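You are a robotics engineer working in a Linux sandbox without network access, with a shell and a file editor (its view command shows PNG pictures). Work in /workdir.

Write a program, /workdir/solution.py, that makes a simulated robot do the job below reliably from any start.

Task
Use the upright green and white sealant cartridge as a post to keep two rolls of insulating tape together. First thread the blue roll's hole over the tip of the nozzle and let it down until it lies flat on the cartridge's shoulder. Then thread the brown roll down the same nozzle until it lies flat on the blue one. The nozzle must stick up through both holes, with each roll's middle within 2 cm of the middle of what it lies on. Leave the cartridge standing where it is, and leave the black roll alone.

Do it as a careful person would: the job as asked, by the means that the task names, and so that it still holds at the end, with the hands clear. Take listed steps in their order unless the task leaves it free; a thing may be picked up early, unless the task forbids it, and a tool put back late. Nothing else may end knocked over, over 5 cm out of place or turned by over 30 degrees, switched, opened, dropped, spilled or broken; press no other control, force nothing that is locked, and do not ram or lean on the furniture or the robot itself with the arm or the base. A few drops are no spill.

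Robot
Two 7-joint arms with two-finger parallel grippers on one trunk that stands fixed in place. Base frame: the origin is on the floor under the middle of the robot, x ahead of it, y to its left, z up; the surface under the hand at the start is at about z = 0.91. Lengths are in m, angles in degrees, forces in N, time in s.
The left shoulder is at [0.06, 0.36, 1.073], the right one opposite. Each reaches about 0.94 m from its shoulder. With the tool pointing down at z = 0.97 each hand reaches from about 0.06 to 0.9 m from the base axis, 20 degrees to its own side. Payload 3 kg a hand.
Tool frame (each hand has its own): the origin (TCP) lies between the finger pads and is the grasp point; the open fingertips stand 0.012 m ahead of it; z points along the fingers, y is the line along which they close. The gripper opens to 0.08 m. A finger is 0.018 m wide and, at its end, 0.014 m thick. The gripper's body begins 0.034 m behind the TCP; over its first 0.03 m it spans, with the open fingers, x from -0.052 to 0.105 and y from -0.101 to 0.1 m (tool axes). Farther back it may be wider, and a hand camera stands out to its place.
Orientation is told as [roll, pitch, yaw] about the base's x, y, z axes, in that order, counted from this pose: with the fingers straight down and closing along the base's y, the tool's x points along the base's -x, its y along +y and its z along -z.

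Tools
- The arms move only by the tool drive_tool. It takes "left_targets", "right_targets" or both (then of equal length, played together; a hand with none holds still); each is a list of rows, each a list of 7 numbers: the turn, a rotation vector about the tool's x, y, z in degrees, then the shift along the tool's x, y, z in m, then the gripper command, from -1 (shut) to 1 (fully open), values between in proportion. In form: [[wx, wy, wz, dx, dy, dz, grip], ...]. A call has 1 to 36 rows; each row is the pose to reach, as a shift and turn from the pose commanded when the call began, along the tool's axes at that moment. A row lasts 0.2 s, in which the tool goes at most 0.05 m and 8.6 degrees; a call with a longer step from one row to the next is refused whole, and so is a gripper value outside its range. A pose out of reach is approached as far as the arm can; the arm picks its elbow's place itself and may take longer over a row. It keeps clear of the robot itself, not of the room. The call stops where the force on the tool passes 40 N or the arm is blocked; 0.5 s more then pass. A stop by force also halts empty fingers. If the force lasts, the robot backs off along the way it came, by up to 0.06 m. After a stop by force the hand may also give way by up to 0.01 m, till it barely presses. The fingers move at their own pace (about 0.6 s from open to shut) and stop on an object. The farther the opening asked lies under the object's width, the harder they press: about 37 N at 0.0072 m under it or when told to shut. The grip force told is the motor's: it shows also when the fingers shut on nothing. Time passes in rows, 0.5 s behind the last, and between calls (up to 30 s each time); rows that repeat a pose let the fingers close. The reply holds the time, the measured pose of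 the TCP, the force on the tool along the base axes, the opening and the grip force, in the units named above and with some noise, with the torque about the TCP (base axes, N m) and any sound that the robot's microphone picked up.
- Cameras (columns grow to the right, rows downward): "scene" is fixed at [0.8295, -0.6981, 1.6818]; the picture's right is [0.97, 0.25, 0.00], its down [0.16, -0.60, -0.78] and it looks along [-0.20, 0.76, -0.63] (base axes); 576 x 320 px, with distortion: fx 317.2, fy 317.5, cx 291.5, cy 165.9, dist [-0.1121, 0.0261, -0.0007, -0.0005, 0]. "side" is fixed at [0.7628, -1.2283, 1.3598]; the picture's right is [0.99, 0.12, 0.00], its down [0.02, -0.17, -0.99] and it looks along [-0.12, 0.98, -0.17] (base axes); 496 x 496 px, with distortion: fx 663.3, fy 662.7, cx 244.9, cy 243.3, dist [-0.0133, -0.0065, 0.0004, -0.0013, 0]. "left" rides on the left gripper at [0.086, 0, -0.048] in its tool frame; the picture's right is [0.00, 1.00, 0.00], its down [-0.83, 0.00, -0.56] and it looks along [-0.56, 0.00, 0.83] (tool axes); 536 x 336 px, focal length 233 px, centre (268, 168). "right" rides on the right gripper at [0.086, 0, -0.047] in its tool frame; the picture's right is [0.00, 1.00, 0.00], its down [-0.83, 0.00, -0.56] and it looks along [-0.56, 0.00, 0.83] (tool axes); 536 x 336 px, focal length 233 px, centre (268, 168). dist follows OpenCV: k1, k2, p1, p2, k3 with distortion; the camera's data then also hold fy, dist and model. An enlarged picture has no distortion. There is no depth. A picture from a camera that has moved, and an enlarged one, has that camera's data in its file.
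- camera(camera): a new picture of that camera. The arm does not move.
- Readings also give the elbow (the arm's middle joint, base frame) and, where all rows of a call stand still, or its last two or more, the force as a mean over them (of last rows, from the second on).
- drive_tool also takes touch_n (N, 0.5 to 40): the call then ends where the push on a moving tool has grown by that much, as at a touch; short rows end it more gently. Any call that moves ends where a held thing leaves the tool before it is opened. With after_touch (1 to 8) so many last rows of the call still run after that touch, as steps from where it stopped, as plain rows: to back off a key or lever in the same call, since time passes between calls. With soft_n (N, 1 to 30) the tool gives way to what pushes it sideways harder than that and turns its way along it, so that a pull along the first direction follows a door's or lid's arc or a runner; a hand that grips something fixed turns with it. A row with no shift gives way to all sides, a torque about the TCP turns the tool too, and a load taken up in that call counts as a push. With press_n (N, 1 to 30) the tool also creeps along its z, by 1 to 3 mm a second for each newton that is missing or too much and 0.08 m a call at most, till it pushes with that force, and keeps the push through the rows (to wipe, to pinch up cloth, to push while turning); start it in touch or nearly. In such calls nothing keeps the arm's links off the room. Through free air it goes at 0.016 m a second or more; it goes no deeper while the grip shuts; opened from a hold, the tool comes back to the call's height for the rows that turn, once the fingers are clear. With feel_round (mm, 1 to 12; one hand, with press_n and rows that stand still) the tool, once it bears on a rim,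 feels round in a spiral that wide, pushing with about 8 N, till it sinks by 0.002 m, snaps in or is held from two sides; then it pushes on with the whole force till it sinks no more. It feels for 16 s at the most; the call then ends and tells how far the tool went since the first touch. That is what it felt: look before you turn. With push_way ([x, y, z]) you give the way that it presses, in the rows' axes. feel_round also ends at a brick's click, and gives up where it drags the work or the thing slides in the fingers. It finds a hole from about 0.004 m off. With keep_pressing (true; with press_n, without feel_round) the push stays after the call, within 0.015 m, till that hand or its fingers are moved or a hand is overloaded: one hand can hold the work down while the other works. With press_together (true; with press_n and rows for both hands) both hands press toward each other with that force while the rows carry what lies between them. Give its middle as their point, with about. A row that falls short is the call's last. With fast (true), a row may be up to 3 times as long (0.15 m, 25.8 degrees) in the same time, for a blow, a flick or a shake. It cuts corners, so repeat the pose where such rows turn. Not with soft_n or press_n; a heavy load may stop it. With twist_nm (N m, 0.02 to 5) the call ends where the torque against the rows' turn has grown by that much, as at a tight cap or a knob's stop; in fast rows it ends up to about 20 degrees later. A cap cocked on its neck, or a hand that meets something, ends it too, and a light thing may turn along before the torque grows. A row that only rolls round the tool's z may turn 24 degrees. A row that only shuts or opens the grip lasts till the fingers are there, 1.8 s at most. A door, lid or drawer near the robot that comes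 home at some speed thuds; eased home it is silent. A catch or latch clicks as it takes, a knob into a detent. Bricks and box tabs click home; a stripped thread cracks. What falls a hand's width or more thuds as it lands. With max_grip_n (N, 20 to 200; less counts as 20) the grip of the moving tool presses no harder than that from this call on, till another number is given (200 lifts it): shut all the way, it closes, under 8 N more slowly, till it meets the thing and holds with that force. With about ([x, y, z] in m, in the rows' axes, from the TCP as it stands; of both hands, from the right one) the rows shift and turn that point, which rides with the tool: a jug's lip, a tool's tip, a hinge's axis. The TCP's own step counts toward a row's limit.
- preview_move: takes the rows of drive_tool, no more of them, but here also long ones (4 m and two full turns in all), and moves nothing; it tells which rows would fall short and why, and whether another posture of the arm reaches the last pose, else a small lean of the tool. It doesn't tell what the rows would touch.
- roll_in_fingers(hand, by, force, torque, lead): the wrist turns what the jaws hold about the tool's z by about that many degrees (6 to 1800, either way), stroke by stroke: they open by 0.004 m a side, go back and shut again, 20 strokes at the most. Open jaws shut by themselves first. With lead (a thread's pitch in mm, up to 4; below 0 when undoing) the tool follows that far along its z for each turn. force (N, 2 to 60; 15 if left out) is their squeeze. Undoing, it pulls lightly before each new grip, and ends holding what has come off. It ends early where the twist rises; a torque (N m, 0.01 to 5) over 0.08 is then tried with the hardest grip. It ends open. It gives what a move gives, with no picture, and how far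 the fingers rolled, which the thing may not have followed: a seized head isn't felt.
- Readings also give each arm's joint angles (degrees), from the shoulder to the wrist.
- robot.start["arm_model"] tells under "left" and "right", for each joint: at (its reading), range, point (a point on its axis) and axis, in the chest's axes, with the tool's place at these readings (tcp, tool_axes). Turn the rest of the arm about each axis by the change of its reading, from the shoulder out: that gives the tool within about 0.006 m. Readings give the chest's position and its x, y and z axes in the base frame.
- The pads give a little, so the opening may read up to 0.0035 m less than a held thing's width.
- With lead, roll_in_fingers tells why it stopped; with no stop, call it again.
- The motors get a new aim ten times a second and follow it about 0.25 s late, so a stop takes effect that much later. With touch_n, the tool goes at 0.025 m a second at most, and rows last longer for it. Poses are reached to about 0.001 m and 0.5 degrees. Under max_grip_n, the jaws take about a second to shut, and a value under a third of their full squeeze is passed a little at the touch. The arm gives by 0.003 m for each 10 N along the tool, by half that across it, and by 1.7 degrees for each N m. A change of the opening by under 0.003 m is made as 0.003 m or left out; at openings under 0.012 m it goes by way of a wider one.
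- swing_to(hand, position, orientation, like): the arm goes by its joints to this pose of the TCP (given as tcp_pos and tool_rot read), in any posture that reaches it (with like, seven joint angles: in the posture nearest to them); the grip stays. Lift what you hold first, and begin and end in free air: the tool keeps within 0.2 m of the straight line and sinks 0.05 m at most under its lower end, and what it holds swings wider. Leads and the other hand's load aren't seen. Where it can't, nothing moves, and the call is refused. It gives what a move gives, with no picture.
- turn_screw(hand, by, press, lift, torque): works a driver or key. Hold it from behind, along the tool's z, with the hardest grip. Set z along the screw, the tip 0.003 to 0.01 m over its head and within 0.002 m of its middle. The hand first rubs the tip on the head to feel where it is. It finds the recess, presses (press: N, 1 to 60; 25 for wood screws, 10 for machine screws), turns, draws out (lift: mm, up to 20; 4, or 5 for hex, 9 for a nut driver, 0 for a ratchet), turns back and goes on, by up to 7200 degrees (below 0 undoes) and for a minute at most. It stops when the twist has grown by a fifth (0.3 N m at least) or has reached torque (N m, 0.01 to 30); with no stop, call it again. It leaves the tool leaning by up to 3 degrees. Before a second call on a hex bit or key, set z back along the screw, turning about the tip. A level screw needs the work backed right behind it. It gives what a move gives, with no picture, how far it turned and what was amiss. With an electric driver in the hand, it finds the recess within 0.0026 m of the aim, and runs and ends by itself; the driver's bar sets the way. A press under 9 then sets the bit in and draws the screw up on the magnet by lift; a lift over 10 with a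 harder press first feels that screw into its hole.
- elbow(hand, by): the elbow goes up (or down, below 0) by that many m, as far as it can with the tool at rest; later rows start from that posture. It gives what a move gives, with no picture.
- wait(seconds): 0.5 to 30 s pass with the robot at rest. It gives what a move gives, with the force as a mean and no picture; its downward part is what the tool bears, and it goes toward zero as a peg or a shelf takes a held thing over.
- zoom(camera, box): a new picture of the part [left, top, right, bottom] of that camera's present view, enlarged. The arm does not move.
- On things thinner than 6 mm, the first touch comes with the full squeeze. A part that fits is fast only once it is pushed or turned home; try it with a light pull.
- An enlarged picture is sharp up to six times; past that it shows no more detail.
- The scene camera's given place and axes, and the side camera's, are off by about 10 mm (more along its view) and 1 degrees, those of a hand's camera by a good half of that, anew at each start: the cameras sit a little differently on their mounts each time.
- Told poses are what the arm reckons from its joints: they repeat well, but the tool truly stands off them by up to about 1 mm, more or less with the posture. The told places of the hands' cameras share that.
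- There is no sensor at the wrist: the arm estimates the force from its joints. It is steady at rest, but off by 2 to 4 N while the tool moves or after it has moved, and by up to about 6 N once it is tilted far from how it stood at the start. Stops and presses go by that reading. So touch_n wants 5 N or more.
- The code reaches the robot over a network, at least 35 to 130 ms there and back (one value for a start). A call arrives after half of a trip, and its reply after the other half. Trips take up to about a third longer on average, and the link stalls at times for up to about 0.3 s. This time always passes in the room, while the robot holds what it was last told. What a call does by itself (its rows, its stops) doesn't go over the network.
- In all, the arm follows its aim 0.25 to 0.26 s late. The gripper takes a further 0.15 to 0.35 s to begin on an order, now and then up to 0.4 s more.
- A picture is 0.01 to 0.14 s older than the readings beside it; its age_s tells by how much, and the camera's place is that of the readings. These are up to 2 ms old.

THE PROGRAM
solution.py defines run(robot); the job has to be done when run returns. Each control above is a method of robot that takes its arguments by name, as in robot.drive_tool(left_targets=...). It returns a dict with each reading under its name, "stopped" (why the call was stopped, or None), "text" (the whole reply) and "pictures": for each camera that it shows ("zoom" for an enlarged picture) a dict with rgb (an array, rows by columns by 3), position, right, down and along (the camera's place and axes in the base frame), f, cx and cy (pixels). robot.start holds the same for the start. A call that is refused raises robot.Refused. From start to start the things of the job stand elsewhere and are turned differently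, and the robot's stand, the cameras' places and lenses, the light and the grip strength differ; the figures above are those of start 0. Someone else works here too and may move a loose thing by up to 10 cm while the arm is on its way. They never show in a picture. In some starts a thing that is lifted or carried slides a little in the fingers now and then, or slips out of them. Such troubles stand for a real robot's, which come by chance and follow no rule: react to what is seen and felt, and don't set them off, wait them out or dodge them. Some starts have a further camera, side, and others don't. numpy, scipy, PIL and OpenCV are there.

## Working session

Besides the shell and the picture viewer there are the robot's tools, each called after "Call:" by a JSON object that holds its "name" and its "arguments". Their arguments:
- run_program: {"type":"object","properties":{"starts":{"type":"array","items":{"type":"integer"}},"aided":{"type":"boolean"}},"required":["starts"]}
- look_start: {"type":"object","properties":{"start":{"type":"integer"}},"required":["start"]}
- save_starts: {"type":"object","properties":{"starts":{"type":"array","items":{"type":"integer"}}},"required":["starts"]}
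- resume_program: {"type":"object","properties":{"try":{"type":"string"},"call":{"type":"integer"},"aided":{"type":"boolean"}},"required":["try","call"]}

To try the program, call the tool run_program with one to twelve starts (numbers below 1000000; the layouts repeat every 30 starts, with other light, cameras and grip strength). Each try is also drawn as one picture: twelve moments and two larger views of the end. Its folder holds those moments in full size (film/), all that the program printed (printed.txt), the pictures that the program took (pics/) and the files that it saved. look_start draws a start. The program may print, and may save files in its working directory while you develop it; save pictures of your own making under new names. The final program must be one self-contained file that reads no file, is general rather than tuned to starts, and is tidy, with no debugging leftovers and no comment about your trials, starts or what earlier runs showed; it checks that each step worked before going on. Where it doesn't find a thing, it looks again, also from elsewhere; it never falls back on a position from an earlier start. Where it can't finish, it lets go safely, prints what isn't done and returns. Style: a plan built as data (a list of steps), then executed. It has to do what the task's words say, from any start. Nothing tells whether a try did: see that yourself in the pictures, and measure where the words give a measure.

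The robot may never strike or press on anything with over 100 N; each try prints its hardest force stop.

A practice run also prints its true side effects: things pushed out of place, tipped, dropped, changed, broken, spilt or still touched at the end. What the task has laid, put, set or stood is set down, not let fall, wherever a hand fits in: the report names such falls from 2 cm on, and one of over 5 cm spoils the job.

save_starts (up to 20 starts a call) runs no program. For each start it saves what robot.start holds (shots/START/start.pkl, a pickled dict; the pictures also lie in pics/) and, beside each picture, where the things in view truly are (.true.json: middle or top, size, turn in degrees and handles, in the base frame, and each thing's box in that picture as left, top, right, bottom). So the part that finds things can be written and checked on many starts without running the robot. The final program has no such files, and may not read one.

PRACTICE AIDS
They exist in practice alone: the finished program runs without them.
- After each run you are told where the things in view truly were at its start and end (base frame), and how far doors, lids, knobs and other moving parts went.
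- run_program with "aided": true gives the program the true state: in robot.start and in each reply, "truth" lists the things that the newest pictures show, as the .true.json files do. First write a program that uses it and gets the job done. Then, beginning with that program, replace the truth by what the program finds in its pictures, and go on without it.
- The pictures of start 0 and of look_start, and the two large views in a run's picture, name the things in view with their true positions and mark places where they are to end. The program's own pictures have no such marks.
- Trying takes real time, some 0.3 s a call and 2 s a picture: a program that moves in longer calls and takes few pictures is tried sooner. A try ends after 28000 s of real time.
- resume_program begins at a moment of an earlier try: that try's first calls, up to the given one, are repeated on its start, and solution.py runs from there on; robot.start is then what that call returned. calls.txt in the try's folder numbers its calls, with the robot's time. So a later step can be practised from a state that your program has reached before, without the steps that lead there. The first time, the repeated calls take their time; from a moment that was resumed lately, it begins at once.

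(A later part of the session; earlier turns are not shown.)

View /workdir/runs/037_start507/film.png

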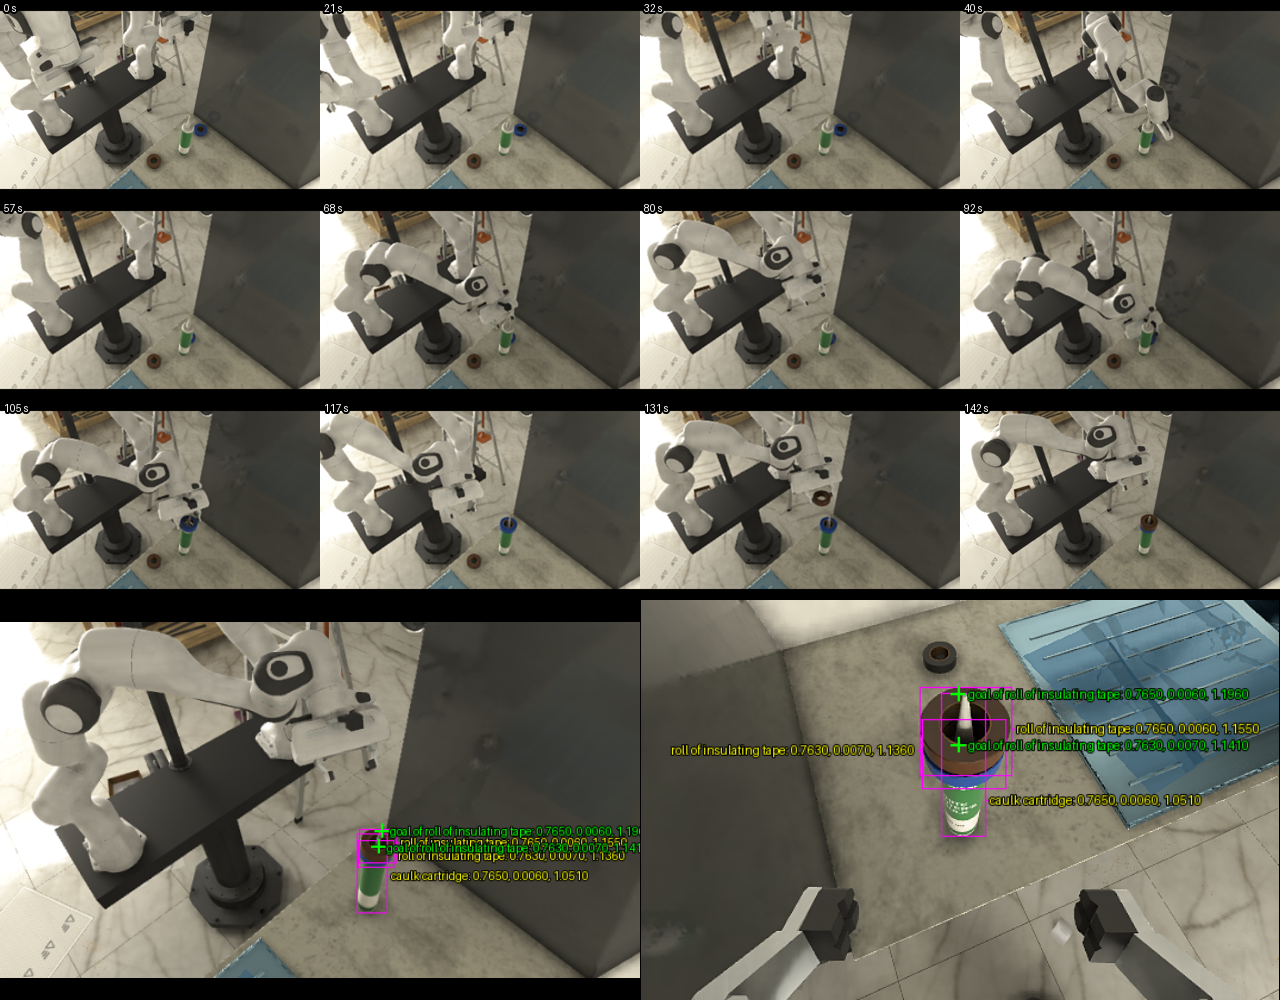

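View /workdir/runs/037_start508/film.png

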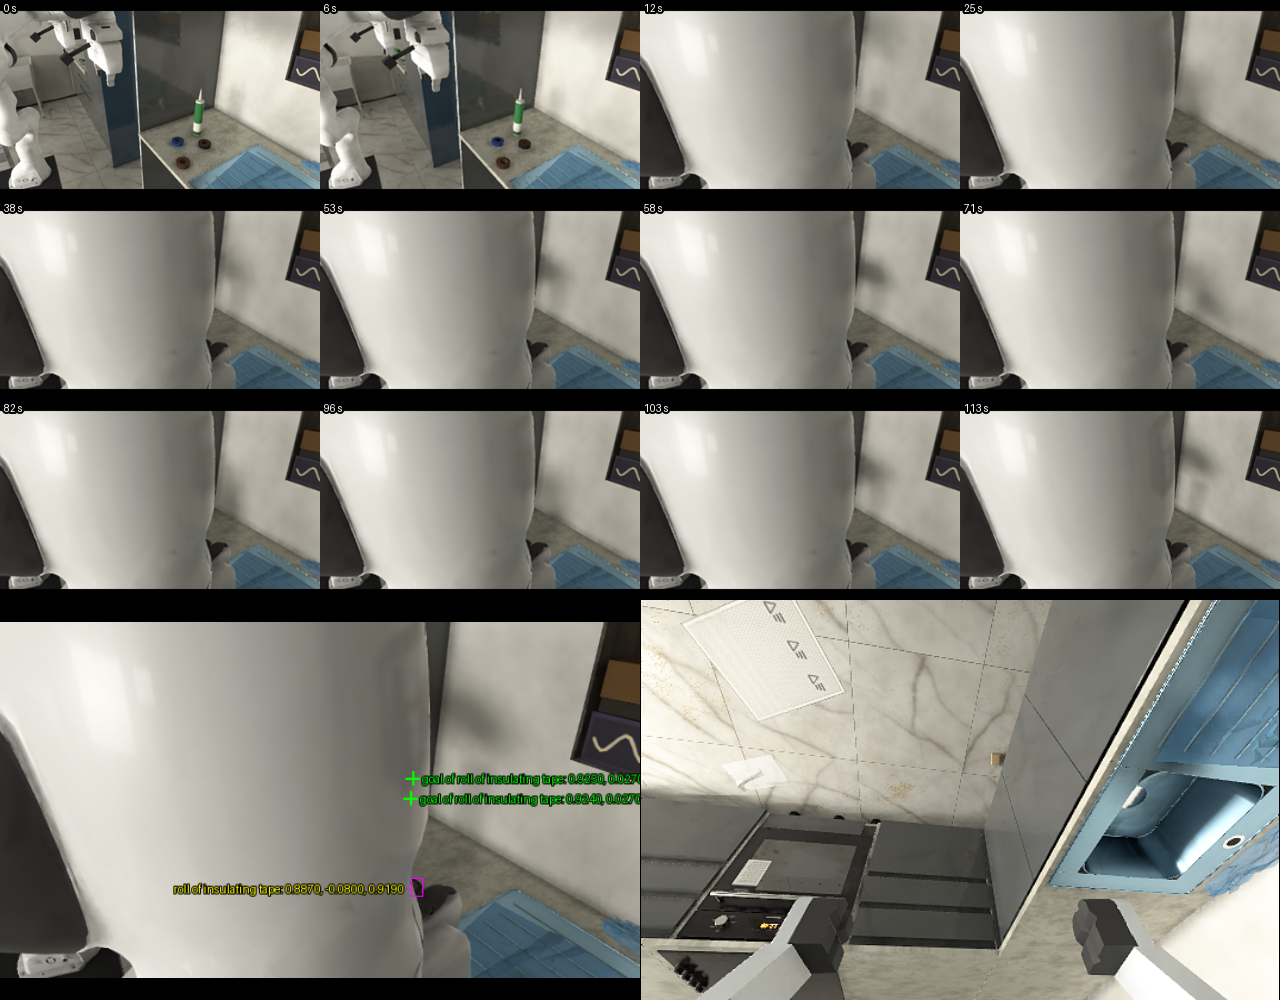

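```bash
cd /workdir && for d in runs/035_* runs/036_* runs/037_*; do echo "$d: slips=$(grep -c 'slipped out' $d/printed.txt) other=$(grep 'Setback' $d/printed.txt | grep -v 'slipped out' | tr '\n' ';') last=$(tail -n 1 $d/printed.txt | cut -c1-30)"; done; ls runs/037_start507; md5sum solution.py
```

```text
runs/035_start480: slips=3 other= last=Done: both rolls lie on the ca
runs/035_start481: slips=0 other= last=Done: both rolls lie on the ca
runs/035_start482: slips=0 other= last=Done: both rolls lie on the ca
runs/035_start483: slips=0 other= last=Done: both rolls lie on the ca
runs/035_start484: slips=0 other= last=Done: both rolls lie on the ca
runs/035_start485: slips=0 other= last=Done: both rolls lie on the ca
runs/035_start486: slips=1 other=Setback: the way on is not clear; last=Done: both rolls lie on the ca
runs/035_start487: slips=3 other= last=Done: both rolls lie on the ca
runs/035_start488: slips=0 other= last=Done: both rolls lie on the ca
runs/035_start489: slips=0 other= last=Done: both rolls lie on the ca
runs/035_start490: slips=2 other= last=Done: both rolls lie on the ca
runs/035_start491: slips=0 other= last=Done: both rolls lie on the ca
runs/036_start492: slips=1 other= last=Done: both rolls lie on the ca
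runs/036_start493: slips=0 other= last=Done: both rolls lie on the ca
runs/036_start494: slips=0 other= last=Done: both rolls lie on the ca
runs/036_start495: slips=0 other= last=Done: both rolls lie on the ca
runs/036_start496: slips=0 other= last=Done: both rolls lie on the ca
runs/036_start497: slips=0 other= last=Done: both rolls lie on the ca
runs/036_start498: slips=1 other= last=Done: both rolls lie on the ca
runs/036_start499: slips=0 other= last=Done: both rolls lie on the ca
runs/036_start500: slips=0 other= last=Done: both rolls lie on the ca
runs/036_start501: slips=0 other= last=Done: both rolls lie on the ca
runs/036_start502: slips=0 other= last=Done: both rolls lie on the ca
runs/036_start503: slips=0 other= last=Done: both rolls lie on the ca
runs/037_start504: slips=0 other= last=Done: both rolls lie on the ca
runs/037_start505: slips=0 other= last=Done: both rolls lie on the ca
runs/037_start506: slips=0 other= last=Done: both rolls lie on the ca
runs/037_start507: slips=1 other=Setback: the blue roll lies differently now; last=Done: both rolls lie on the ca
runs/037_start508: slips=2 other= last=Done: both rolls lie on the ca
runs/037_start509: slips=0 other= last=Done: both rolls lie on the ca
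calls.txt
film
film.png
pics
printed.txt
solution.py
a54fbcf5621c613c314fa29da5c84153  solution.py
```

```bash
cd /workdir && ls runs/037_start508/pics | grep png | tail -n 6; tail -n 6 runs/037_start508/calls.txt | cut -c1-200
python3 - <<'E'
import glob, cv2, numpy as np
tiles=[]
for s in range(504,510):
    fs=sorted(glob.glob(f'runs/037_start{s}/pics/*.png'))
    f=fs[-1]
    im=cv2.imread(f)
    h,w=im.shape[:2]
    k=min(536/w,400/h)
    im=cv2.resize(im,(int(w*k),int(h*k)))
    t=np.zeros((400,536,3),np.uint8); t[:im.shape[0],:im.shape[1]]=im
    cv2.putText(t,f'{s} {f.split("/")[-1]}',(5,20),0,0.6,(0,255,255),2)
    tiles.append(t)
cv2.imwrite('v/last_037.png',np.vstack([np.hstack(tiles[:3]),np.hstack(tiles[3:])]))
E
```

```text
083_left.png
088_left.png
090_left.png
094_left.png
096_left.png
102_left.png
80 107.3 s camera
81 108.6 s drive_tool
82 110.0 s drive_tool
83 111.2 s drive_tool
84 113.2 s drive_tool
85 113.3 s camera
```

View /workdir/v/last_037.png

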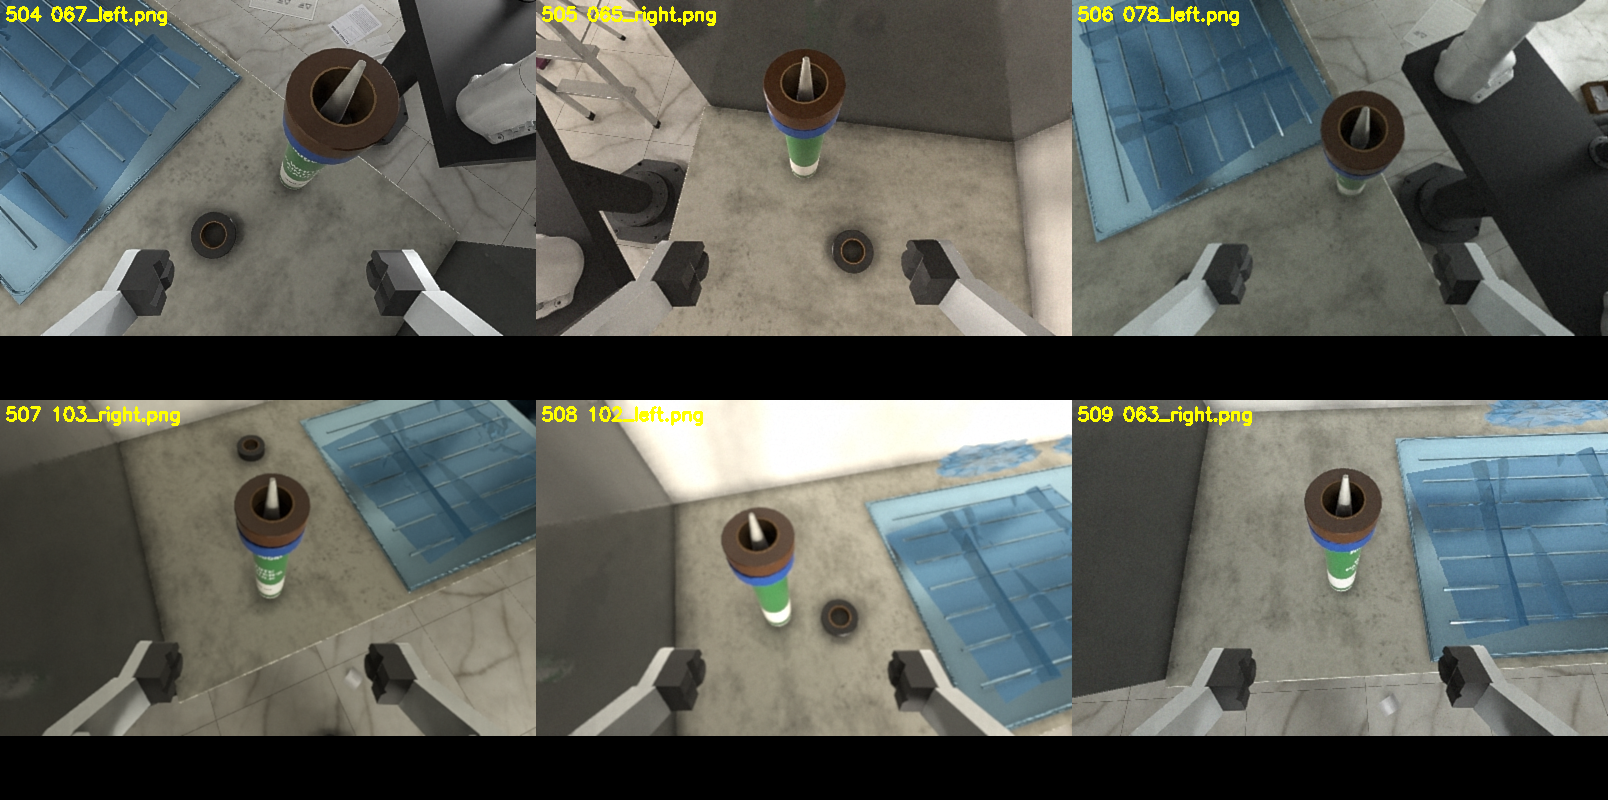

